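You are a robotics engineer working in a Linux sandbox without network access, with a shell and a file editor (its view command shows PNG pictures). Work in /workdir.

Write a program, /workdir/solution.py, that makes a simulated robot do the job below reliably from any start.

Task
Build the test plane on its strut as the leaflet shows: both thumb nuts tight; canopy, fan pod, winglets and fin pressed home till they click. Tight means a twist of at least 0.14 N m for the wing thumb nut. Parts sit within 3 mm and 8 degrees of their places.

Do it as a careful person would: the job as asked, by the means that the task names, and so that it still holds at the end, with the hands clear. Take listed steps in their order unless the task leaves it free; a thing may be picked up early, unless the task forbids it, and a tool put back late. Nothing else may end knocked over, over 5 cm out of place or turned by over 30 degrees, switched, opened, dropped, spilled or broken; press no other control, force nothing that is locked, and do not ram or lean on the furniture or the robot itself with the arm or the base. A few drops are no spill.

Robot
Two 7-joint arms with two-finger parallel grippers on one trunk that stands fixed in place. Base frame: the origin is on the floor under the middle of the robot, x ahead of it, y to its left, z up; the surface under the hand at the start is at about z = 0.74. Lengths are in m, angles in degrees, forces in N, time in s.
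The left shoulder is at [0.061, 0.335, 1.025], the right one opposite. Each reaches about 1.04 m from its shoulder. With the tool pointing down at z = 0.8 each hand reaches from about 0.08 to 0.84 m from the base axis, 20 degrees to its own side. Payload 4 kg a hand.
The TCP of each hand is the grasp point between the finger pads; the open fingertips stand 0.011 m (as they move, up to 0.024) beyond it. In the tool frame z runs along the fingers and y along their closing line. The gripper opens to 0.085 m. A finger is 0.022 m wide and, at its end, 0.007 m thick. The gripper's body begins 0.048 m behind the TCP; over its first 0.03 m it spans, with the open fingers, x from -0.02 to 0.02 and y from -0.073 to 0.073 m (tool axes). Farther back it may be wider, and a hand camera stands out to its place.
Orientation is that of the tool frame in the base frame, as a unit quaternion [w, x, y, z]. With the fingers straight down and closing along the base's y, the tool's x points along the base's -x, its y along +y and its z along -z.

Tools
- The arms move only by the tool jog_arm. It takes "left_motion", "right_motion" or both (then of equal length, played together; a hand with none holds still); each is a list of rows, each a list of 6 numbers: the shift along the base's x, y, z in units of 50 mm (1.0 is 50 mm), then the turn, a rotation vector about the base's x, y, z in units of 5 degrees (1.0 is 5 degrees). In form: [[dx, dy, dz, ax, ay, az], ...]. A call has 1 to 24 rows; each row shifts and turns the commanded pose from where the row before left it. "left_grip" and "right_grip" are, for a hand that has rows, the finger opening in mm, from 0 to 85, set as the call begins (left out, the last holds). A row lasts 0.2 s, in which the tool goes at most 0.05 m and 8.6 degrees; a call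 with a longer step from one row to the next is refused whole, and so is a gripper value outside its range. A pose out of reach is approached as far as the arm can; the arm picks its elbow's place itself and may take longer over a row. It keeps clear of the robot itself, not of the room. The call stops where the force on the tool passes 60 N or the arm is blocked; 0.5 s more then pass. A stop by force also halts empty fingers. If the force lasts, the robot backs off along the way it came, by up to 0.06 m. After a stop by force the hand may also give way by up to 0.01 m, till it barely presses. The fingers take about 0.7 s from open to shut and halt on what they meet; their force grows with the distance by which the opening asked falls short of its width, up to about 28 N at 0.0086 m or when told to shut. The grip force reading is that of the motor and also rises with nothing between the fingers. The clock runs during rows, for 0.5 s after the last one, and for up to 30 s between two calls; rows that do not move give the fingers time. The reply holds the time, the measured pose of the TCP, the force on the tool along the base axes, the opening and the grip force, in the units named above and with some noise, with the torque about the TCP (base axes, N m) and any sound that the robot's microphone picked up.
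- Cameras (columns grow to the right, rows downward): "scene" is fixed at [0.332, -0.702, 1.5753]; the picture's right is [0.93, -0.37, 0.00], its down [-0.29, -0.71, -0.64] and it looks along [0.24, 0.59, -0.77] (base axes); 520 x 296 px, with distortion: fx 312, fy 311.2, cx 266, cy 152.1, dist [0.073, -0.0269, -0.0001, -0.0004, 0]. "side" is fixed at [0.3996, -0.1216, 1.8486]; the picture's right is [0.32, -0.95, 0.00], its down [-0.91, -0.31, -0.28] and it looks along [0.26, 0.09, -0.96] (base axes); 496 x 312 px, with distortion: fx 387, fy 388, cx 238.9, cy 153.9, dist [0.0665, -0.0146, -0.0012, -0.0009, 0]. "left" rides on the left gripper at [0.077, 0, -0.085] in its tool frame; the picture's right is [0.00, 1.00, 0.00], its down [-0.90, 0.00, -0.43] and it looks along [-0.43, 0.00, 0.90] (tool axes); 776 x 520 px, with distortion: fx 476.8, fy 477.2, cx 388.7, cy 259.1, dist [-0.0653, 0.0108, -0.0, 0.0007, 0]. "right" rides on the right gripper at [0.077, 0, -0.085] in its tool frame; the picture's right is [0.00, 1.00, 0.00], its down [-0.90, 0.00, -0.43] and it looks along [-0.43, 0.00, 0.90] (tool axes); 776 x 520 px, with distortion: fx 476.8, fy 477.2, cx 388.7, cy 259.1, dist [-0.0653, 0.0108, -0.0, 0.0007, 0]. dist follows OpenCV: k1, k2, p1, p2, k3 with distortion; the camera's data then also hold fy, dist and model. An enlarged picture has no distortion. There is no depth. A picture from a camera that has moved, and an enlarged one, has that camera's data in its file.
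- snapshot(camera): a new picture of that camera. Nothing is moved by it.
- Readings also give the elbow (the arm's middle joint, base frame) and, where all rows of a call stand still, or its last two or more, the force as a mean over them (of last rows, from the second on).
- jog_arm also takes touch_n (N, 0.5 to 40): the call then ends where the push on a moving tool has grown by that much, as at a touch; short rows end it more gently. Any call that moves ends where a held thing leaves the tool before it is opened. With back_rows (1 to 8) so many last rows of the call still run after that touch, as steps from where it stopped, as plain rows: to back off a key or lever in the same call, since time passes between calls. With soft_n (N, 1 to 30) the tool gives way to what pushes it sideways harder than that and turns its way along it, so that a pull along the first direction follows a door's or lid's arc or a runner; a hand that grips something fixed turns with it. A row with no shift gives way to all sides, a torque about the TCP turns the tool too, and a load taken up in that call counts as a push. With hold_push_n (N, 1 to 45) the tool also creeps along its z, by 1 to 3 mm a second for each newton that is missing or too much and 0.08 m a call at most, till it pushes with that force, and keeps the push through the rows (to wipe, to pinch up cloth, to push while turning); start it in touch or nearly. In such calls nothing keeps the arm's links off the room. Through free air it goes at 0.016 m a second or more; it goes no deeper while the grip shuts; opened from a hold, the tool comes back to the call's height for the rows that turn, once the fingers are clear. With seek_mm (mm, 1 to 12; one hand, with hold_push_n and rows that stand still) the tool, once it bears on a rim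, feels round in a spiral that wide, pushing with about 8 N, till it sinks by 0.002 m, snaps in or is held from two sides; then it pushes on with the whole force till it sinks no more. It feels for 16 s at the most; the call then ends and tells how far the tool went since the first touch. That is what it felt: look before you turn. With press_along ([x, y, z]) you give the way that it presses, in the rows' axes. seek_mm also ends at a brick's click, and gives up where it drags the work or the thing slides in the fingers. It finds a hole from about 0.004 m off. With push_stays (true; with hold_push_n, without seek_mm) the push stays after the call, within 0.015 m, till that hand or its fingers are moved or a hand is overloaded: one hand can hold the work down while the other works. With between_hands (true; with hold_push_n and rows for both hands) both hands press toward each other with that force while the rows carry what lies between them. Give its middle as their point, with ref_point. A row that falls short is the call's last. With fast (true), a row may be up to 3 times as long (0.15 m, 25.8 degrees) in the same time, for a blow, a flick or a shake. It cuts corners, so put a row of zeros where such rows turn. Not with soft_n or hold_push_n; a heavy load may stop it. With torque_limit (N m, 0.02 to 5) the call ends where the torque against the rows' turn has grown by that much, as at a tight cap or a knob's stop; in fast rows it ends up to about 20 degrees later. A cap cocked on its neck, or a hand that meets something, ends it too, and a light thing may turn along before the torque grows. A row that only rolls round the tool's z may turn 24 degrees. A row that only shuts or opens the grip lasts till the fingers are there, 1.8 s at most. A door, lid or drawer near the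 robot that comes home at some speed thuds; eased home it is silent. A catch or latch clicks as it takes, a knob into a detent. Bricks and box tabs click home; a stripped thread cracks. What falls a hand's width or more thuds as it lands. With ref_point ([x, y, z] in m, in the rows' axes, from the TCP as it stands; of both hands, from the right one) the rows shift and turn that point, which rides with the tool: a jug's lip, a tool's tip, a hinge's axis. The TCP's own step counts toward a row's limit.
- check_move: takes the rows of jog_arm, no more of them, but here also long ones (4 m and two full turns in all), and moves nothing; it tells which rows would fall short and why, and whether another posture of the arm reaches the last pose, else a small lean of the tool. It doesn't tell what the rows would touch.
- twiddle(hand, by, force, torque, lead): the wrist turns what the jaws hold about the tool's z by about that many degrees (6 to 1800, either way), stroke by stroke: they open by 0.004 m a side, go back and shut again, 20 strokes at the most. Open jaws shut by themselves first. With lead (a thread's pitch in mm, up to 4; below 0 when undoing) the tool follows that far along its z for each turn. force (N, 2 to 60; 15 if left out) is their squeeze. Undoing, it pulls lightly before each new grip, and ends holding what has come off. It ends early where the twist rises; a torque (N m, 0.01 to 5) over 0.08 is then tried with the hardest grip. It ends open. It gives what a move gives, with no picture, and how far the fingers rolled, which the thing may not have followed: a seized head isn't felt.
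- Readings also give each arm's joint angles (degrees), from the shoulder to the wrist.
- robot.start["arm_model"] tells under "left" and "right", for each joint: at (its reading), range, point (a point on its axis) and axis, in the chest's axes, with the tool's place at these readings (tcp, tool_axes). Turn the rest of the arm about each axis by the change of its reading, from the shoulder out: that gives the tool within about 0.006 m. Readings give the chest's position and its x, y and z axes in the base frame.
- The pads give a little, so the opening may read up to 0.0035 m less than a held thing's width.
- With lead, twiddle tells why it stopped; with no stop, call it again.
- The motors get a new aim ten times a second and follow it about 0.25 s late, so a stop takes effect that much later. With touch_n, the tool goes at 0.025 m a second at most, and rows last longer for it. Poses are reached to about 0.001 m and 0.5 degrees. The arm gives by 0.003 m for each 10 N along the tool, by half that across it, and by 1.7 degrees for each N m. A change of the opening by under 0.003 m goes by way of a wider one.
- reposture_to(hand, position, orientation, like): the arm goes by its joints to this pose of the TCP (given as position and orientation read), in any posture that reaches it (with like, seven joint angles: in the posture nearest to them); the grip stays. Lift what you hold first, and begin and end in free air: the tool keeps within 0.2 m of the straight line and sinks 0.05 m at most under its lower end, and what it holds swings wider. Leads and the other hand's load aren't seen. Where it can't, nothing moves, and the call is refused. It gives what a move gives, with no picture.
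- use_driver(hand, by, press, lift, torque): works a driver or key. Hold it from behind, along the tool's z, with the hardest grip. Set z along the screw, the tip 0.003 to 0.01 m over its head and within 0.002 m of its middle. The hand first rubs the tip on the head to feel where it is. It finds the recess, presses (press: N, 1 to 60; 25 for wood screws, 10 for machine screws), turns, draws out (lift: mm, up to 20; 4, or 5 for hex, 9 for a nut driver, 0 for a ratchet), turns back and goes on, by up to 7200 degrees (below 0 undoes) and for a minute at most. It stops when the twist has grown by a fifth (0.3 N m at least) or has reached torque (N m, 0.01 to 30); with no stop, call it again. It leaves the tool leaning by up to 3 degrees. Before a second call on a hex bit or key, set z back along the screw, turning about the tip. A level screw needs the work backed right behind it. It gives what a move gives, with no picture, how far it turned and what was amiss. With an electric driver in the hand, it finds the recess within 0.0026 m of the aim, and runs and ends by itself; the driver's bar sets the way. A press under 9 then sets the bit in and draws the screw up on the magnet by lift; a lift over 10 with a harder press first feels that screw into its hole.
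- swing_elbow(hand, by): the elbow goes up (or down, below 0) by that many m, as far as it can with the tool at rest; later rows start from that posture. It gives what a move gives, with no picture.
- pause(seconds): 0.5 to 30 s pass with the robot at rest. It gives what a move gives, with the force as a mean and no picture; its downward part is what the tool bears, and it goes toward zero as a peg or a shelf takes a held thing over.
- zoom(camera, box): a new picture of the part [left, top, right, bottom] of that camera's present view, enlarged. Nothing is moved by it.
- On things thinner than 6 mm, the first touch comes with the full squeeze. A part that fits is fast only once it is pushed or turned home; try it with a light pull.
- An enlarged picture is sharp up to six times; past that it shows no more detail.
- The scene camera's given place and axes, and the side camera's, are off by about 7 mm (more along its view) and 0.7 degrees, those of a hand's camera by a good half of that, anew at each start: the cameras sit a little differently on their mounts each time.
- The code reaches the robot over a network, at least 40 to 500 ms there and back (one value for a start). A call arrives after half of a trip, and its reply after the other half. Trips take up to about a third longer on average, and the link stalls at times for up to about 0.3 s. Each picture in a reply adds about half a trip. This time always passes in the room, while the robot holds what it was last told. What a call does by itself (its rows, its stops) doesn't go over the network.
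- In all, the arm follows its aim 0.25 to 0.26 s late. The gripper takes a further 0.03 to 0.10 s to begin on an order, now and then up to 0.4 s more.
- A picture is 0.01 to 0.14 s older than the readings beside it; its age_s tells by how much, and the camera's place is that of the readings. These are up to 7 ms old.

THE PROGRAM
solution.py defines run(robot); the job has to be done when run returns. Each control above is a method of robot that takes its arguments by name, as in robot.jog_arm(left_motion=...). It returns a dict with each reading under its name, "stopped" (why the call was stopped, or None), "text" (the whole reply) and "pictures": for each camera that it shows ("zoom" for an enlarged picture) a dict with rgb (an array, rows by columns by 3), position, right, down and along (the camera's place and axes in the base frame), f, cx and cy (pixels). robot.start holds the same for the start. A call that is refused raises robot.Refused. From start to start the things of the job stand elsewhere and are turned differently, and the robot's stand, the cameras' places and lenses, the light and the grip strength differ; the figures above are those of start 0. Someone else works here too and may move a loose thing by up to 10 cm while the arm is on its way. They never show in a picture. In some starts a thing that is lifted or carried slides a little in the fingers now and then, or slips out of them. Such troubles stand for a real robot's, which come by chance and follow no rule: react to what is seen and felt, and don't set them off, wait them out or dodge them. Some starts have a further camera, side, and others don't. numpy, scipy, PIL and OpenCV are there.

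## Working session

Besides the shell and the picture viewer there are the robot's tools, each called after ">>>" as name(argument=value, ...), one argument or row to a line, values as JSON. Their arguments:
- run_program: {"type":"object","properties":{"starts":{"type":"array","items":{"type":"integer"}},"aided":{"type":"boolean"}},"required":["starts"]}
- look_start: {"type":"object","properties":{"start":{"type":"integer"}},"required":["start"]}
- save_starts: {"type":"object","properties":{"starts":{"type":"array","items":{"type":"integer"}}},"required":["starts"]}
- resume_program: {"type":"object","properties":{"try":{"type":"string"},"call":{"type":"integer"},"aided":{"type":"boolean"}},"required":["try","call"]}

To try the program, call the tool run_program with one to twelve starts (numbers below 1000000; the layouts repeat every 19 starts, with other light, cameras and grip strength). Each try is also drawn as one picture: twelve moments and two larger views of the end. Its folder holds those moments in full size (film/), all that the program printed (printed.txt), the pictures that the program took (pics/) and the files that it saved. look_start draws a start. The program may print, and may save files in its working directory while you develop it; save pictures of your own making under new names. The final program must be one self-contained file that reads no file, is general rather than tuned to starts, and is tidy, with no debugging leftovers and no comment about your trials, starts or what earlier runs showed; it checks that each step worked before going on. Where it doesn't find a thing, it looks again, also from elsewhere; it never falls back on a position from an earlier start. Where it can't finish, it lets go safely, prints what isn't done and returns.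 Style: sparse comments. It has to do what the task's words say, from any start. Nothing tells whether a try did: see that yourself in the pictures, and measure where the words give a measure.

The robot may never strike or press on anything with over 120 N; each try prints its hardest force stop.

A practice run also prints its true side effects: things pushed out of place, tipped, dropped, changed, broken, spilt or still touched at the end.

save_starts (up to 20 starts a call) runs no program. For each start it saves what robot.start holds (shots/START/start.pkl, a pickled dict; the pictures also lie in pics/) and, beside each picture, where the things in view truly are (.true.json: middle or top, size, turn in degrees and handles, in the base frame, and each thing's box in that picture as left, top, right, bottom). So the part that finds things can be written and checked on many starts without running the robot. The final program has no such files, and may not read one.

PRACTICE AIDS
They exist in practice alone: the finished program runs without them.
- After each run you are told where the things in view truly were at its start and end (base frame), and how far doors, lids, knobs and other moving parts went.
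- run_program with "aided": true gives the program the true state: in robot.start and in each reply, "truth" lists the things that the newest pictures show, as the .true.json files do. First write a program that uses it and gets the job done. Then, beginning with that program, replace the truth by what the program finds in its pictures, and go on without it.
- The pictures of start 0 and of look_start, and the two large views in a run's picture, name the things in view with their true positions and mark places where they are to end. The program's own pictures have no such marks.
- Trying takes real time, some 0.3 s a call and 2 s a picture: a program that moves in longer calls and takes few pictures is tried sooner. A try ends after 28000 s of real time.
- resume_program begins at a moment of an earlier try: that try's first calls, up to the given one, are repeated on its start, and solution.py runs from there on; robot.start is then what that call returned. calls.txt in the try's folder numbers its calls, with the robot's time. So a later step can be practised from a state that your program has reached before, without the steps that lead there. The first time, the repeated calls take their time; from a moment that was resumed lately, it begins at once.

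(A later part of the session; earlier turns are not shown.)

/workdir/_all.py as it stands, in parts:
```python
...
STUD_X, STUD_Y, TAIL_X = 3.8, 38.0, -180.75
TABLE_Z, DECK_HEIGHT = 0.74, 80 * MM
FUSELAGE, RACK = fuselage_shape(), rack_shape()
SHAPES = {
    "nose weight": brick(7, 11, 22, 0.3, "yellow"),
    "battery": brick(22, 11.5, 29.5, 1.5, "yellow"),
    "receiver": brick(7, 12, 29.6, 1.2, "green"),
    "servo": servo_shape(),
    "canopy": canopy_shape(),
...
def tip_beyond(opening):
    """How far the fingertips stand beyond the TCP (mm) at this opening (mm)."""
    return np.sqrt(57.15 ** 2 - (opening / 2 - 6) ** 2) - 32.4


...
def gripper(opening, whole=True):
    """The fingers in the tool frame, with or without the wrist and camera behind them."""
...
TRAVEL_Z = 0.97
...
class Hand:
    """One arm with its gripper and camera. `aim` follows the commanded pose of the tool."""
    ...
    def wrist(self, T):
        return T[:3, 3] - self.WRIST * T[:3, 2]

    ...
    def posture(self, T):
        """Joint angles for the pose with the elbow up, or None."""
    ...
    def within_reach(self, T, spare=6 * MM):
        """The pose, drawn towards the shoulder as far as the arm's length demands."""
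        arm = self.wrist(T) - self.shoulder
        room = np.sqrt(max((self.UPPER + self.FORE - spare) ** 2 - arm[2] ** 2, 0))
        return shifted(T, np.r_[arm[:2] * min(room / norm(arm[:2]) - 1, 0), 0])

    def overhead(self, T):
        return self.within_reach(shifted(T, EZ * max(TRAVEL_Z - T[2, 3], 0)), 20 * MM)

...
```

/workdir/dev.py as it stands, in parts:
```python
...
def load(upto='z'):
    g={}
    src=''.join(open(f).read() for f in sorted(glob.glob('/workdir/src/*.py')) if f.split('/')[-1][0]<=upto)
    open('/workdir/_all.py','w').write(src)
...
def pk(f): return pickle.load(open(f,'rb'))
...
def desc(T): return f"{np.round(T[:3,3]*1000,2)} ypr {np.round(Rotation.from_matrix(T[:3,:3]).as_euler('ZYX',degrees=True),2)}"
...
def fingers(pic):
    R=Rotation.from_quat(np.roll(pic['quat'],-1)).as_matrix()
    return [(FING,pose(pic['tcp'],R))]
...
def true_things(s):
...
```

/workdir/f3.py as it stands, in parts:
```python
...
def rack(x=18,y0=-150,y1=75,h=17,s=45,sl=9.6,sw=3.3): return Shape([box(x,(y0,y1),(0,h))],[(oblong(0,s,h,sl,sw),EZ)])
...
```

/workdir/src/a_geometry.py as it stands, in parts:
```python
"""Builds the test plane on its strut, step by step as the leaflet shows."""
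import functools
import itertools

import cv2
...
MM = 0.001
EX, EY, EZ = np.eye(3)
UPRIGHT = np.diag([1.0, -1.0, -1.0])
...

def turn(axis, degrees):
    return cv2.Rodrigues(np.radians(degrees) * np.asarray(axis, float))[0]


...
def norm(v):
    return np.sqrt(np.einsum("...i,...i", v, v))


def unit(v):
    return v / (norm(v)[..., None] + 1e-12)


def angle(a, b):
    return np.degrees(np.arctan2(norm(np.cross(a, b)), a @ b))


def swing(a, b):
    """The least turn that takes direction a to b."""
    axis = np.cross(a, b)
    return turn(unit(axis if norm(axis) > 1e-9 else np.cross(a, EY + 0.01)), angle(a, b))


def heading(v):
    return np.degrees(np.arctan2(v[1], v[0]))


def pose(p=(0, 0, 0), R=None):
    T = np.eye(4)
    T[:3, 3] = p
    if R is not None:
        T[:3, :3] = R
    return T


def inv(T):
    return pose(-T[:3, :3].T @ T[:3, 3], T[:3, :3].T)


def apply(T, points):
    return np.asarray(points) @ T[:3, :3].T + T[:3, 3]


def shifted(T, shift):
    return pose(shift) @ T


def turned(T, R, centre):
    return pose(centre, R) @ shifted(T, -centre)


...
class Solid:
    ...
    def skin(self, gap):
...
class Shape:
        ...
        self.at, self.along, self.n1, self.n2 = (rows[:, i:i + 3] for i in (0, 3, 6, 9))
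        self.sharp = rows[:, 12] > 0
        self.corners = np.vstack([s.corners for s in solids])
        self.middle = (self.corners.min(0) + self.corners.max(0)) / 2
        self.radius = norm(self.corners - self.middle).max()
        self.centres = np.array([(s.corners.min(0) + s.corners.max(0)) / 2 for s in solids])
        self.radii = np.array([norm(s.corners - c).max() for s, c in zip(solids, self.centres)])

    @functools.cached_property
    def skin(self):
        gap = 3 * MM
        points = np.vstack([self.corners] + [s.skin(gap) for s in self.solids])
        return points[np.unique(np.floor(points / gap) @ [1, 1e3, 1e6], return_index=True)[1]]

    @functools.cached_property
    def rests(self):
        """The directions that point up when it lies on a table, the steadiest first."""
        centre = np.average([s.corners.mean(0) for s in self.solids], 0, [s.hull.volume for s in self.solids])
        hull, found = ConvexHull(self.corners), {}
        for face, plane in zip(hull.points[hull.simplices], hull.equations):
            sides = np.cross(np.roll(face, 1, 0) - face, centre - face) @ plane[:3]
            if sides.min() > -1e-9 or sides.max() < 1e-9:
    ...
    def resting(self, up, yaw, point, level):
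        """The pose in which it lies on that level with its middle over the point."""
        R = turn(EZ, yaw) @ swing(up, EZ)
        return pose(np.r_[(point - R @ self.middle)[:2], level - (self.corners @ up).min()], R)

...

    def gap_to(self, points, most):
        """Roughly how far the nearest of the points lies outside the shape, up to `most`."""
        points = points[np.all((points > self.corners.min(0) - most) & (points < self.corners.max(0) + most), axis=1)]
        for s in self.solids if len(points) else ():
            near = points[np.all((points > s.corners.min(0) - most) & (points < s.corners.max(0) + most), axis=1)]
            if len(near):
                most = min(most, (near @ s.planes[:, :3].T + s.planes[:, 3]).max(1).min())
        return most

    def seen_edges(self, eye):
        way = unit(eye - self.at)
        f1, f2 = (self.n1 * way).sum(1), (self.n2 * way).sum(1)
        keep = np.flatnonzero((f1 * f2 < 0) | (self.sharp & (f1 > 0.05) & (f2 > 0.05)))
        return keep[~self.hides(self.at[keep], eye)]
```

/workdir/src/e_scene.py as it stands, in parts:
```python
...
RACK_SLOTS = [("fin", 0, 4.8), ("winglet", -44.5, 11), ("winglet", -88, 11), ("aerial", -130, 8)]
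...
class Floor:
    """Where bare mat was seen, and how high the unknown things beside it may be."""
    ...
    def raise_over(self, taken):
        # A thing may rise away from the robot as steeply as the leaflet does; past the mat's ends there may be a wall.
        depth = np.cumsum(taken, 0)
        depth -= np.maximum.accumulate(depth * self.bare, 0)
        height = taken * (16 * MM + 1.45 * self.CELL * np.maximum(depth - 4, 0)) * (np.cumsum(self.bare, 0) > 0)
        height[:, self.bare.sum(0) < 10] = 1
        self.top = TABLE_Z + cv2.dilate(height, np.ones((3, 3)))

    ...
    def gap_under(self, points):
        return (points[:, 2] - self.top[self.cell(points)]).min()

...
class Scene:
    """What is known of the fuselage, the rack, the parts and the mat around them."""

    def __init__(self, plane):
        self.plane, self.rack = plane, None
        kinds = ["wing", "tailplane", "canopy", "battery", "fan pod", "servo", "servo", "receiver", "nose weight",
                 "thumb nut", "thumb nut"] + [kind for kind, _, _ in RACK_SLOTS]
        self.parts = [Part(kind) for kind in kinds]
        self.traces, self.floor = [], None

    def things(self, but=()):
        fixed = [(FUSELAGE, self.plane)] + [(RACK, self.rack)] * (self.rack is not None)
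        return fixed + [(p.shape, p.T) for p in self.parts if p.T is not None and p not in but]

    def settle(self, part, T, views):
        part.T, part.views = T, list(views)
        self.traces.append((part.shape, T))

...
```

View /workdir/pics/m.png

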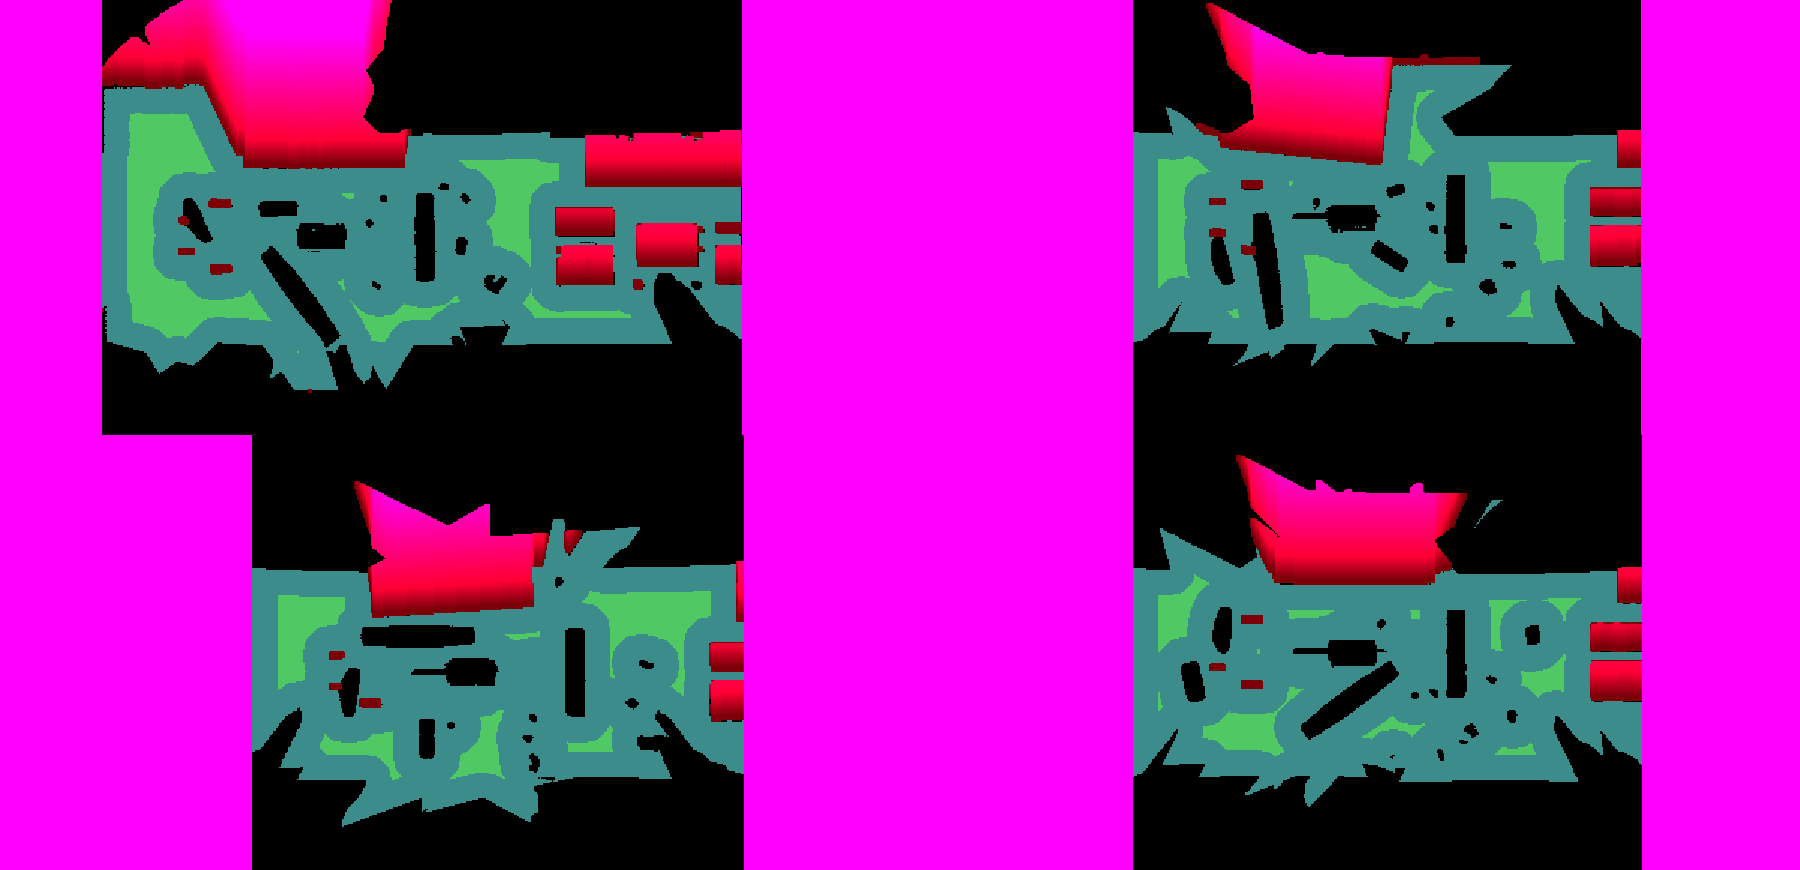

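```bash
cd /workdir && cat > src/f_plan.py <<'E'


# ---------------------------------------------------------------- planning

# For each kind: the closing direction (degrees from its x), width, middle of the grip and a cost.
ALL_ROUND = range(0, 180, 15)
PINCHES = {
    "nose weight": [(90, 22, (0, 0, 13), 0), (0, 14, (0, 0, 13), 0.1)],
    "battery": [(90, 23, (0, 0, 17), 0), (0, 44, (0, 0, 17), 0.2)],
    "receiver": [(90, 24, (0, 0, 17), 0), (0, 14, (0, 0, 17), 0.1)],
    "servo": [(90, 11.8, (2, 0, 14), 0), (0, 32, (0, 0, 18), 0.8)] + [(a, 11.4, (5.5, 0, 32.5), 1.2) for a in ALL_ROUND],
    "canopy": [(90, 38.4, (x, 0, 11), abs(x) / 30) for x in (0, -25, 25)],
    "tailplane": [(0, 40.4, (0, 0, 9), 0)],
    "wing": [(90, 18, (-2, 0, 20), 0)],
    "thumb nut": [(a, 19.7, (0, 0, 12), 0) for a in ALL_ROUND],
    "winglet": [(90, 4, (-5, 0, 24), 0)],
    "fan pod": [(90, 30, (-2, 0, 31), 0), (0, 41.1, (0.5, 0, 31), 0.3)],
    "aerial": [(a, 9.8, (0, 0, 21), 0) for a in ALL_ROUND],
    "fin": [(90, 4, (-6, 0, 38), 0)],
}
PAD = np.array([(s * x, 0, z) for s in (1, -1) for x, z in ((7, 9), (9.8, 7.8), (11, 5), (11, -28))]) * MM
STEEPEST = 72


class Place:
    """Where a part goes on its base (mm). It enters by `depth`, the pads keep `low` over the part's foot, and it
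    is let go `short` of its place."""

    def __init__(self, kind, base, at, depth, low, short=0, spins=(0,), rolls=(0,), clicks=False):
        self.kind, self.base, self.T = kind, base, pose(np.array(at) * MM)
        self.depth, self.low, self.short = depth * MM, low * MM, short * MM
        self.spins, self.rolls, self.clicks = spins, rolls, clicks


class Grasp:
    """A pose of the tool in a part's frame."""

    def __init__(self, T, width, cost):
        self.T, self.width, self.cost = T, width, cost


def grasps(part, ups=(), low=None):
    """The part's pinches at all leans. The pads keep off a table under each of `ups`, and over the level `low`."""
    floors = [(up, (part.shape.corners @ up).min() + 0.7 * MM) for up in ups] + [(EZ, low)] * (low is not None)
    for direction, width, middle, cost in PINCHES[part.kind]:
        for lean, flip in itertools.product(range(-180, 180, 5), (0, 180)):
            R = turn(EZ, direction - 90) @ turn(EY, lean) @ turn(EZ, flip) @ UPRIGHT
            if all(-R[:, 2] @ up > np.cos(np.radians(STEEPEST)) for up, _ in floors):
                T = pose(np.array(middle) * MM, R)
                for up, level in floors * 2:
                    T = shifted(T, up * max(level - (apply(T, PAD) @ up).min(), 0))
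                yield Grasp(T @ pose(EZ * (9 - tip_beyond(width)) * MM), width, cost)


def strain(hand, T):
    """What it costs the arm to hold a pose; infinite where it cannot."""
    spare, tilt = hand.spare(T), angle(T[:3, 2], -EZ)
    inwards = -np.sign(hand.shoulder[1]) * heading(hand.wrist(T) - hand.shoulder)
    if spare < 7 * MM or tilt > STEEPEST or not -70 < inwards < 58:
        return np.inf
    if hand.posture(T) is None or hand.posture(hand.overhead(T)) is None:
        return np.inf
    return tilt / 50 + max(0, 0.025 - spare) * 15 + max(0, inwards - 35) / 100


def steps(poses, gap=8 * MM):
    for A, B in zip(poses, poses[1:]):
        n = int(norm(B[:3, 3] - A[:3, 3]) / gap) + 1
        yield from (shifted(A, (B - A)[:3, 3] * i / n) for i in range(1, n + 1))


class Way:
    """Poses of the tool from a part outwards, with the opening of the fingers."""

    def __init__(self, poses, opening, cost):
        self.poses, self.opening, self.cost = poses, opening, cost


class Space:
    """The room that the things leave for a hand and its load."""
    ROOMY = 5 * MM

    def __init__(self, things, floor):
        self.points = np.vstack([apply(T, shape.skin) for shape, T in things])
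        self.floor = floor

    def gap(self, poses, shape, least, on_floor=None):
        """The least gap of the shape at the poses; the search ends once that is under `least`."""
        gap = self.ROOMY
        for T in poses:
            corners = apply(T, shape.corners)
            low, high = corners.min(0) - gap, corners.max(0) + gap
            if low[2] < TRAVEL_Z - 0.06:
                near = self.points[np.all((self.points > low) & (self.points < high), axis=1)]
                gap = shape.gap_to(apply(inv(T), near), gap)
            if on_floor is not None and self.floor.gap_under(apply(T, shape.sample)) < on_floor:
                return -1
            if gap < least:
                break
        return gap

    def cramp(self, gap):
        return (1 - gap / self.ROOMY) ** 2

    def open_way(self, hand, T, width, extras=(14, 8)):
        """How open fingers get to and from a pose."""
        back, best = -T[:3, 2], None
        routes = [[0.07 * back]]
        if back[2] < 0.99:
            aside = unit(back * [1, 1, 0])
            routes += [[0.07 * EZ], [0.07 * aside + 4 * MM * EZ], [0.02 * back, 0.06 * aside + 0.03 * back]]
        if self.gap([T], gripper(round(width)), 0.8 * MM, 0.2 * MM) < 0.8 * MM:
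            return None
        for (i, opening), (j, route) in itertools.product(enumerate(round(width + e) for e in extras), enumerate(routes)):
            cost = 0.3 * i + 0.1 * j
            if best is None or cost < best.cost:
                poses = [T, shifted(T, route[0] * 0.025 / norm(route[0]))] + [shifted(T, shift) for shift in route]
                poses = [T] + [hand.within_reach(P) for P in poses[1 + (len(route) > 1):]]
                gap = self.gap([T, *steps(poses + [hand.overhead(poses[-1])])], gripper(opening), 1 * MM, 0)
                if gap >= 1 * MM and (best is None or cost + self.cramp(gap) < best.cost):
                    best = Way(poses, opening, cost + self.cramp(gap))
        return best

    def laden_way(self, hand, T, grasp, shape, depth=0.0):
        """How a held part gets clear: straight up, or a little up and then aside."""
        rise = max(depth, 3 * MM) + 4 * MM
        routes = [[(rise + 0.012) * EZ]]
        if not depth:
            sides = sorted((turn(EZ, a) @ EX for a in range(0, 360, 30)), key=lambda side: side @ T[:3, 2])
            routes += [[z * EZ, z * EZ + far * side] for far in (0.04, 0.08) for z in (0.02, 8 * MM) for side in sides]
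        for i, route in enumerate(routes):
            poses = [T] + [shifted(T, shift) for shift in route]
            if min(map(hand.spare, poses)) < 4 * MM:
                continue
            path = list(steps([shifted(T, rise * EZ)] + poses[1:] + [hand.overhead(poses[-1])]))
            gap = self.gap([P @ inv(grasp.T) for P in path], shape, 1.5 * MM, None if i == 0 else 0)
            if gap >= 1.5 * MM:
                gap = min(gap + 2 * MM, self.gap(steps(poses + path), gripper(round(grasp.width)), 1 * MM, 0))
                if gap >= 1 * MM:
                    return Way(poses, grasp.width, 0.4 * (i > 0) + 0.5 * self.cramp(gap))
        return None

    def visit(self, hand, grasp, shape, T, depth=0.0, extras=(14, 8)):
        """The ways with open and with laden fingers for a part that stands at T."""
        empty = self.open_way(hand, T @ grasp.T, grasp.width, extras)
        laden = empty and self.laden_way(hand, T @ grasp.T, grasp, shape, depth)
        return laden and (empty, laden)


class Move:
    """One carry by one hand: from where the part is to `goal`, which is a place or a spot on the mat."""

    def __init__(self, hand, grasp, pick, goal, put, cost, offset=None):
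        self.hand, self.grasp, self.pick, self.goal, self.put, self.offset = hand, grasp, pick, goal, put, offset
        self.cost = cost + sum(way.cost for way in pick + put)


class Planner:
    def __init__(self, scene, hands):
        self.scene, self.hands = scene, hands

    def space(self, part, without=(), extra=()):
        return Space(self.scene.things([part, *without]) + list(extra), self.scene.floor)

    def endings(self, part, place, up):
        """The ways of holding the part that the arms can bring to its place."""
        seat = shifted(self.scene.seat(place), place.short * EZ)
        offsets = [(pose(R=turn(EX, roll) @ turn(EZ, spin)), abs(roll) / 4) for roll in place.rolls for spin in place.spins]
        found = [(cost + grasp.cost + strain(hand, seat @ offset @ grasp.T), hand, grasp, offset, seat @ offset)
                 for grasp in grasps(part, [up], place.low) for hand in self.hands for offset, cost in offsets]
        return [ending for ending in found if ending[0] < np.inf]

    def direct(self, part, T, place, space, endings, limit=np.inf):
        """The best single carry from T to the place, if there is one under the limit."""
        best, picks = None, {}
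        depth = 0.014 * part.racked
        rated = [(cost + strain(hand, T @ grasp.T), hand, grasp, *rest) for cost, hand, grasp, *rest in endings]
        for cost, hand, grasp, offset, goal in sorted(rated, key=lambda ending: ending[0]):
            if cost >= limit:
                break
            if (hand, grasp) not in picks:
                picks[hand, grasp] = space.visit(hand, grasp, part.shape, T, depth)
            pick = picks[hand, grasp]
            put = pick and space.visit(hand, grasp, part.shape, goal, place.depth - place.short + 3 * MM, (8,))
            if put:
                move = Move(hand, grasp, pick, goal, put, cost, offset)
                if move.cost < limit:
                    best, limit = move, move.cost - 0.05
        return best

    def picks(self, part, space, up, most=12):
        """The best ways of lifting the part that let it be set down again with `up` upwards."""
        rated = [(grasp.cost + strain(hand, part.T @ grasp.T) + angle(grasp.T[:3, 2], -up) / 50, hand, grasp)
                 for grasp in grasps(part, [part.T[2, :3], up]) for hand in self.hands]
        found = []
        for cost, hand, grasp in sorted(rated, key=lambda pick: pick[0]):
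            if cost == np.inf or len(found) == most:
                break
            pick = space.visit(hand, grasp, part.shape, part.T)
            if pick:
                found.append((cost + pick[0].cost + pick[1].cost, hand, grasp, pick))
        return sorted(found, key=lambda pick: pick[0])

    def spots(self, part, hand, towards):
        """Roomy spots on the mat in easy reach of the hand, those nearest to a point first."""
        floor = self.scene.floor
        room = floor.room(self.scene.things([part]) + self.scene.planned())[::5, ::5].ravel()
        points = floor.points[::5, ::5].reshape(-1, 3)
        need = 0.035 + min(part.shape.radius, 0.05)
        cost = norm(points - towards) + 4 * np.maximum(need + 0.03 - room, 0)
        cost[(room < need - 0.015) | (np.abs(norm(points[:, :2] - hand.shoulder[:2]) - 0.52) > 0.19)] = np.inf
        for _ in range(8):
            if cost.min() < np.inf:
                point = points[cost.argmin()]
                cost[norm(points - point) < 0.05] = np.inf
                yield point

    def relay(self, part, place, without=()):
        """A carry to a spot on the mat from which the part gets to its place, or at least nearer to that."""
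        space, seat = self.space(part, without), self.scene.seat(place)
        later = self.space(part, without, self.scene.planned(place))
        endings = self.endings(part, place, EZ)
        tilt = angle(part.T[2, :3], EZ)
        ups = [EZ] + sorted((up for up in part.shape.rests if 5 < angle(up, EZ) < tilt - 20), key=lambda up: -up[2])
        fallback = None
        for up in ups:
            for cost, hand, grasp, pick in self.picks(part, space, up)[:4]:
                options = []
                for point in self.spots(part, hand, np.r_[0.5, seat[1, 3] / 2, TABLE_Z]):
                    for yaw in range(0, 360, 30):
                        goal = part.shape.resting(up, yaw, point, TABLE_Z)
                        if strain(hand, goal @ grasp.T) < np.inf:
                            onward = min((c + strain(h, goal @ g.T) for c, h, g, *_ in heapq.nsmallest(
                                40, endings, key=lambda ending: ending[0])), default=np.inf)
                            options.append((strain(hand, goal @ grasp.T) + min(onward, 9) + len(options) / 400, goal))
                for _, goal in sorted(options, key=lambda option: option[0])[:10]:
                    put = space.visit(hand, grasp, part.shape, goal, extras=(14,))
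                    if put:
                        move = Move(hand, grasp, pick, goal, put, cost)
                        onward = up is EZ and self.direct(part, goal, place, later, endings)
                        if onward:
                            move.cost += onward.cost
                            return move
                        if tilt > 45 or norm(goal[:3, 3] - part.T[:3, 3]) > 0.1:
                            fallback = fallback or move
            if fallback:
                fallback.cost += 9
                return fallback
        return None

    def next_move(self, part, place, without=()):
        endings = self.endings(part, place, part.T[2, :3])
        move = self.direct(part, part.T, place, self.space(part, without), endings)
        if (move is None or move.cost > 2) and not part.racked:
            relay = self.relay(part, place, without)
            if relay and (move is None or relay.cost + 0.7 < move.cost):
                return relay
        return move
E
python3 - <<'E'
p='/workdir/src/a_geometry.py'; s=open(p).read()
s=s.replace("import functools\n","import functools\nimport heapq\n")
s=s.replace('''    @functools.cached_property
    def rests(self):''','''    @functools.cached_property
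    def sample(self):
        return np.vstack([self.corners, self.skin[::len(self.skin) // 1500 + 1]])

    @functools.cached_property
    def rests(self):''')
open(p,'w').write(s)
p='/workdir/src/e_scene.py'; s=open(p).read()
s=s.replace('''    def __init__(self, plane):
        self.plane, self.rack = plane, None
''','''    def __init__(self, plane, places):
        self.plane, self.rack, self.places, self.filled = plane, None, places, {}
''')
s=s.replace('''    def settle(self''','''    def base(self, place):
        """The shape and pose of the thing that carries the place."""
        if place.base is None:
            return FUSELAGE, self.plane
        part = self.filled.get(place.base)
        return SHAPES[place.base.kind], self.seat(place.base) if part is None else part.T

    def seat(self, place):
        return self.base(place)[1] @ place.T

    def planned(self, before=None):
        """The parts still to be mounted, in their places."""
        places = itertools.takewhile(lambda place: place is not before, self.places)
        return [(SHAPES[place.kind], self.seat(place)) for place in places if place not in self.filled]

    def settle(self''')
open(p,'w').write(s)
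p='/workdir/src/f_plan.py'; s=open(p).read()
s=s.replace('''class Grasp:''','''def leaflet():
    """The places in the order of the leaflet's steps."""
    either, round_ = (0, 180), range(0, 360, 30)
    tailplane = Place("tailplane", None, (TAIL_X, 0, 0), 8, 0.5)
    wing = Place("wing", None, (STUD_X, 0, 0), 22, 10)
    return [Place("nose weight", None, (127.35, 0, -13.7), 19, 12, 8.5, either),
            Place("battery", None, (93.05, 0, -13.7), 19, 17, 4, either),
            Place("receiver", None, (58.8, 0, -13.7), 19, 17, 4, either),
            *[Place("servo", None, (x, 0, -15), 15, 17.5) for x in (-56.35, -92.4)],
            Place("canopy", None, (93.05, 0, 0), 16, 3, clicks=True),
            tailplane, wing,
            *[Place("thumb nut", None, (STUD_X, y, 9.2), 13, 3.5, 4.9, round_) for y in (STUD_Y, -STUD_Y)],
            *[Place("winglet", wing, (-4.1, y, 4.4), 6.3, 12, rolls=(0, 3, -3, 5, -5, 7, -7, 9, -9), clicks=True)
              for y in (141.2, -141.2)],
            Place("fan pod", wing, (-2.1, 0, 12.2), 10.4, 18, clicks=True),
            Place("aerial", None, (-117.5, 0, -9.6), 9.6, 12),
            Place("fin", tailplane, (0, 0, -7.9), 12.4, 22, clicks=True)]


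class Grasp:''')
open(p,'w').write(s)
E
cat > sim_plan.py <<'E'
from dev import *
class FakeRobot:
    def __init__(s,start): s.start=start
def fake_floor(F):
    fl=Floor([],[]); P=apply(inv(F),fl.points)/MM; x,y=P[...,0],P[...,1]
    mat=(np.abs(y)<405)&(x<580)&(x>-900)
    taken=~mat|((np.abs(x)<205)&(y<-200))
    for cx,cy,a,b in((265,70,22,6),(265,-70,22,6),(345,35,14,5),(345,-35,14,5)): taken|=(np.abs(x-cx)<a)&(np.abs(y-cy)<b)
    taken|=(x<-645)&(np.abs(y)<120)
    fl.bare=~taken&(fl.points[...,0]>0.3); fl.raise_over(taken); return fl
def world(s):
    parts,F=true_things(s); st=pk(f'shots/{s}/start.pkl'); robot=FakeRobot(st)
    hands=[Hand(robot,side,st) for side in('left','right')]
    sc=Scene(F,leaflet()); sc.floor=fake_floor(F); sc.rack=F@pose([-0.276,0.04,-0.08])
    for p,(_,y,z) in zip(sc.parts[-4:],RACK_SLOTS): p.T=sc.rack@pose([0,y*MM,z*MM]); p.racked=True
    if s==5: parts.append(('thumb nut',pose([0.70,0.16,0.74]),0))
    for n,T,tl in parts:
        p=[p for p in sc.parts if p.kind==n and p.T is None]
        if not p: continue
        if tl>0: T=turned(T,turn(T[:3,1],tl),apply(T,p[0].shape.middle))
        else: T=shifted(T,EZ*((0.74 if T[2,3]<0.748 else 0.754)-T[2,3]))
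        p[0].T=T
    return sc,hands
def tell(m,part): 
    t=lambda w:f"{angle(w.poses[0][:3,2],-EZ):.0f}"
    return f"{m.hand.side[0]}{'' if m.offset is not None else '>relay'} w{m.grasp.width:.0f} {t(m.pick[0])}/{t(m.put[0])}"+(f" roll{angle(m.offset[:3,2],EZ):.0f}" if m.offset is not None and m.offset[2,2]<0.9999 else '')+f" c{m.cost:.1f}"+('*' if len(m.pick[1].poses)>2 else '')
if __name__=='__main__':
  for s in map(int,sys.argv[1].split(',')) if len(sys.argv)>1 else range(19):
    sc,hands=world(s); pl=Planner(sc,hands); out=[]; t0=time.time()
    for place in sc.places:
        for k in range(4):
            c=[(pl.next_move(p,place),p) for p in sc.parts if p.kind==place.kind and not p.mounted]
            ok=[x for x in c if x[0]]
            if not ok:
                out.append(place.kind.upper()+' FAIL'); p=c[0][1]; break
            m,p=min(ok,key=lambda x:x[0].cost)
            if m.cost>1 or m.offset is None: out.append(place.kind+' '+tell(m,p))
            p.T=m.goal
            if m.offset is not None: break
        p.T=sc.seat(place); p.mounted=True; sc.filled[place]=p
    print(s,f'{time.time()-t0:.0f}s',' | '.join(out),flush=True)
E
OMP_NUM_THREADS=1 timeout 550 python3 sim_plan.py 0,1,2
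```

```text
0 52s nose weight r w14 15/15 c1.2 | receiver r w24 15/15 c1.0 | servo r w11 0/0 c1.3 | canopy r w38 25/25 c1.2 | tailplane l>relay w40 0/0 c2.3 | tailplane l w40 50/50 c2.3 | winglet r w4 55/55 roll9 c5.0 | FAN POD FAIL
1 42s nose weight r w14 15/15 c1.2 | RECEIVER FAIL | tailplane l>relay w40 0/0 c2.3 | tailplane l w40 50/50 c2.3 | thumb nut r w20 30/30 c2.0* | winglet r w4 55/55 roll9 c5.0 | FAN POD FAIL
2 39s CANOPY FAIL | TAILPLANE FAIL | THUMB NUT FAIL | winglet l w4 5/5 c1.2
```

```bash
cd /workdir && python3 - <<'E'
p='/workdir/src/f_plan.py'; s=open(p).read()
a=s.index("def steps("); b=s.index("class Way:")
s=s[:a]+'''def steps(poses):
    """Poses along straight lines, closely spaced where the tool is low."""
    found = []
    for A, B in zip(poses, poses[1:]):
        n = int(norm(B[:3, 3] - A[:3, 3]) / (9 * MM if A[2, 3] < poses[0][2, 3] + 0.022 else 18 * MM)) + 1
        found += [shifted(A, (B - A)[:3, 3] * i / n) for i in range(1, n + 1)]
    return found


'''+s[b:]
a=s.index("    def gap(self, poses"); b=s.index("    def cramp")
s=s[:a]+'''    def gap(self, poses, shape, least, on_floor=None):
        """The least gap of the shape at poses that differ by shifts; the search ends once it is under `least`."""
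        gap, R = self.ROOMY, poses[0][:3, :3]
        sample = shape.sample @ R.T
        if on_floor is not None and any(self.floor.gap_under(sample + T[:3, 3]) < on_floor for T in poses):
            return -1
        points, shifts = self.points @ R, np.array([T[:3, 3] for T in poses]) @ R
        points = points[within(points, shape.corners.min(0) + shifts.min(0) - gap, shape.corners.max(0) + shifts.max(0) + gap)]
        for solid in shape.solids:
            low, high = solid.corners.min(0), solid.corners.max(0)
            swept = points[within(points, low + shifts.min(0) - gap, high + shifts.max(0) + gap)]
            for shift in shifts if len(swept) else ():
                near = swept[within(swept, low + shift - gap, high + shift + gap)] - shift
                gap = np.min((near @ solid.planes[:, :3].T + solid.planes[:, 3]).max(1), initial=gap)
                if gap < least:
                    return gap
        return gap

'''+s[b:]
s=s.replace("gripper(round(width)), 0.8 * MM, 0.2 * MM) < 0.8 * MM:","gripper(round(width)), 0.2 * MM, 0.2 * MM) < 0.2 * MM:")
s=s.replace('''            path = list(steps([shifted(T, rise * EZ)] + poses[1:] + [hand.overhead(poses[-1])]))
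            gap = self.gap([P @ inv(grasp.T) for P in path], shape, 1.5 * MM, None if i == 0 else 0)
''','''            path = steps(poses + [hand.overhead(poses[-1])])
            gap = self.gap([P @ inv(grasp.T) for P in path if P[2, 3] > T[2, 3] + rise], shape, 1.5 * MM, 0 if i else None)
''')
s=s.replace("self.gap(steps(poses + path), gripper","self.gap(path, gripper")
open(p,'w').write(s)
p='/workdir/src/a_geometry.py'; s=open(p).read()
a=s.index("    def gap_to("); b=s.index("    def seen_edges")
s=s[:a]+s[b:]
s=s.replace('''def pose(p=(0, 0, 0), R=None):''','''def within(points, low, high):
    inside = (points > low) & (points < high)
    return inside[:, 0] & inside[:, 1] & inside[:, 2]


def pose(p=(0, 0, 0), R=None):''')
s=s.replace('''def turn(axis, degrees):''','''def cross(a, b):
    return np.array([a[1] * b[2] - a[2] * b[1], a[2] * b[0] - a[0] * b[2], a[0] * b[1] - a[1] * b[0]])


def turn(axis, degrees):''')
s=s.replace("norm(np.cross(a, b)), a @ b))","norm(cross(a, b)), a @ b))").replace("axis = np.cross(a, b)","axis = cross(a, b)").replace("np.cross(a, EY + 0.01)","cross(a, EY + 0.01)")
open(p,'w').write(s)
E
cat > dbg_plan.py <<'E'
from sim_plan import *
s=int(sys.argv[1]); kind=sys.argv[2]
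sc,hands=world(s); pl=Planner(sc,hands)
for place in sc.places:
    ps=[p for p in sc.parts if p.kind==place.kind and not p.mounted]
    if place.kind==kind: break
    p=ps[0]; p.T=sc.seat(place); p.mounted=True; sc.filled[place]=p
for part in ps:
    print(desc(part.T)); sp=pl.space(part); E=pl.endings(part,place,part.T[2,:3]); print('endings',len(E))
    n=0
    for cost,hand,g,off,goal in sorted(E,key=lambda e:e[0])[:200:25]:
        T=goal@g.T
        print(' put',hand.side,g.width,round(cost,2),round(angle(T[:3,2],-EZ)),round(sp.gap([T],gripper(round(g.width)),-1,0)/MM,1),bool(sp.open_way(hand,T,g.width,(8,))),bool(sp.laden_way(hand,T,g,part.shape,place.depth-place.short+3*MM)))
    R=sorted([(g.cost+strain(h,part.T@g.T),h,g) for g in grasps(part,[part.T[2,:3],EZ]) for h in hands],key=lambda r:r[0]); R=[r for r in R if r[0]<np.inf]
    for cost,hand,g in R[::max(1,len(R)//12)]:
        T=part.T@g.T
        print(' pick',hand.side,g.width,round(cost,2),np.round(T[:3,2],2),round(sp.gap([T],gripper(round(g.width)),-1,None)/MM,1),round(sc.floor.gap_under(apply(T,gripper(round(g.width)).sample))/MM,1),bool(sp.open_way(hand,T,g.width)),bool(sp.laden_way(hand,T,g,part.shape)))
E
export OMP_NUM_THREADS=1; timeout 550 python3 sim_plan.py 0,1,2; python3 dbg_plan.py 0 "fan pod"; python3 dbg_plan.py 2 canopy;  python3 dbg_plan.py 2 tailplane
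```

```text
0 28s nose weight r w14 15/15 c1.2 | servo r w11 0/0 c1.3 | canopy r w38 25/25 c1.2 | tailplane r w40 20/20 c1.0 | winglet r w4 55/55 roll9 c5.0 | FAN POD FAIL
1 23s nose weight r w14 15/15 c1.2 | RECEIVER FAIL | tailplane l>relay w40 0/0 c0.0 | thumb nut r w20 30/30 c2.0* | winglet r w4 55/55 roll9 c5.0 | FAN POD FAIL
2 26s CANOPY FAIL | TAILPLANE FAIL | THUMB NUT FAIL | winglet l w4 5/5 c1.2
[ 726.38 -133.6   740.  ] ypr [-134.    0.    0.]
endings 102
 put right 30 0.03 0 5.0 True True
 put left 41.1 0.44 0 5.0 True True
 put right 41.1 0.8 25 5.0 True True
 put right 41.1 1.13 40 5.0 True True
 put left 41.1 1.49 55 5.0 True True
 pick right 30 0.0 [ 0.  0. -1.] -6.8 22.0 False False
 pick right 41.1 0.3 [ 0.  0. -1.] -12.2 22.0 False False
 pick right 41.1 0.4 [ 0.06 -0.06 -1.  ] -9.8 21.4 False False
 pick right 41.1 0.42 [-0.06  0.06 -1.  ] -13.8 21.4 False False
 pick right 30 0.5 [ 0.29  0.3  -0.91] -16.1 19.8 False False
 pick right 41.1 0.6 [ 0.19 -0.18 -0.97] -9.0 20.5 False False
 pick right 41.1 0.7 [ 0.25 -0.24 -0.94] -12.1 20.1 False False
 pick right 41.1 0.74 [-0.12  0.12 -0.98] -15.4 20.9 False False
 pick left 41.1 0.8 [ 0.3  -0.29 -0.91] -14.1 19.8 False False
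 pick right 41.1 0.9 [ 0.36 -0.35 -0.87] -17.3 19.3 False False
 pick left 41.1 1.0 [ 0.41 -0.4  -0.82] -17.9 19.0 False False
 pick right 41.1 1.1 [ 0.46 -0.45 -0.77] -17.7 18.7 False False
 pick right 41.1 1.32 [ 0.55 -0.53 -0.64] -19.5 18.5 False False
 pick right 41.1 1.55 [ 0.62 -0.6  -0.5 ] -19.4 18.2 False False
 pick right 41.1 1.77 [ 0.68 -0.65 -0.34] -37.2 9.8 False False
[700. 556. 740.] ypr [93.  0.  0.]
endings 140
 put left 38.4 0.0 0 3.0 True True
 put left 38.4 0.6 30 3.1 True True
 put left 38.4 1.03 10 3.0 True True
 put left 38.4 1.23 20 3.0 True True
 put left 38.4 1.53 35 2.9 True True
 put left 38.4 1.93 55 -7.9 False False
 pick left 38.4 0.0 [ 0.  0. -1.] -8.2 2.0 False False
 pick left 38.4 0.2 [ 0.01 -0.17 -0.98] -9.5 0.9 False False
 pick left 38.4 0.52 [ 0.02 -0.34 -0.94] -10.8 0.7 False False
 pick left 38.4 0.83 [ 0.  0. -1.] -7.0 2.0 False False
 pick left 38.4 0.93 [-0.    0.09 -1.  ] -9.0 1.4 False False
 pick left 38.4 1.03 [ 0.01 -0.17 -0.98] -8.3 0.9 False False
 pick left 38.4 1.13 [ 0.01 -0.26 -0.97] -9.2 0.7 False False
 pick left 38.4 1.23 [ 0.02 -0.34 -0.94] -10.1 0.7 False False
 pick left 38.4 1.33 [-0.02  0.42 -0.91] -10.2 0.7 False False
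 pick left 38.4 1.46 [ 0.02 -0.42 -0.91] -11.2 0.7 False False
 pick left 38.4 1.73 [-0.04  0.71 -0.71] -17.5 0.7 False False
 pick left 38.4 1.93 [-0.04  0.82 -0.57] -12.8 -5.1 False False
 pick left 38.4 2.13 [-0.05  0.91 -0.42] -13.3 -0.2 False False
[667.55 770.87 751.13] ypr [116.  34.  -0.]
endings 13
 put left 40.4 0.0 0 0.4 True True
 pick left 40.4 0.78 [ 0.54 -0.32 -0.78] 5.0 -19.3 False False
 pick left 40.4 0.83 [ 0.6  -0.27 -0.75] 5.0 -19.3 False False
 pick left 40.4 0.88 [ 0.66 -0.22 -0.72] 5.0 -19.3 False False
 pick left 40.4 0.94 [ 0.72 -0.16 -0.68] 5.0 -19.3 False False
 pick left 40.4 0.94 [ 0.72 -0.16 -0.68] 5.0 -19.3 False False
 pick left 40.4 0.96 [ 0.47 -0.37 -0.8 ] 5.0 -19.3 False False
 pick left 40.4 1.01 [ 0.77 -0.1  -0.64] 5.0 -19.2 False False
 pick left 40.4 1.01 [ 0.77 -0.1  -0.64] 5.0 -19.2 False False
 pick left 40.4 1.08 [ 0.81 -0.05 -0.59] 5.0 -19.2 False False
 pick left 40.4 1.08 [ 0.81 -0.05 -0.59] 5.0 -19.2 False False
 pick left 40.4 1.16 [ 0.85  0.01 -0.53] 5.0 -21.7 False False
 pick left 40.4 1.16 [ 0.85  0.01 -0.53] 5.0 -21.7 False False
```

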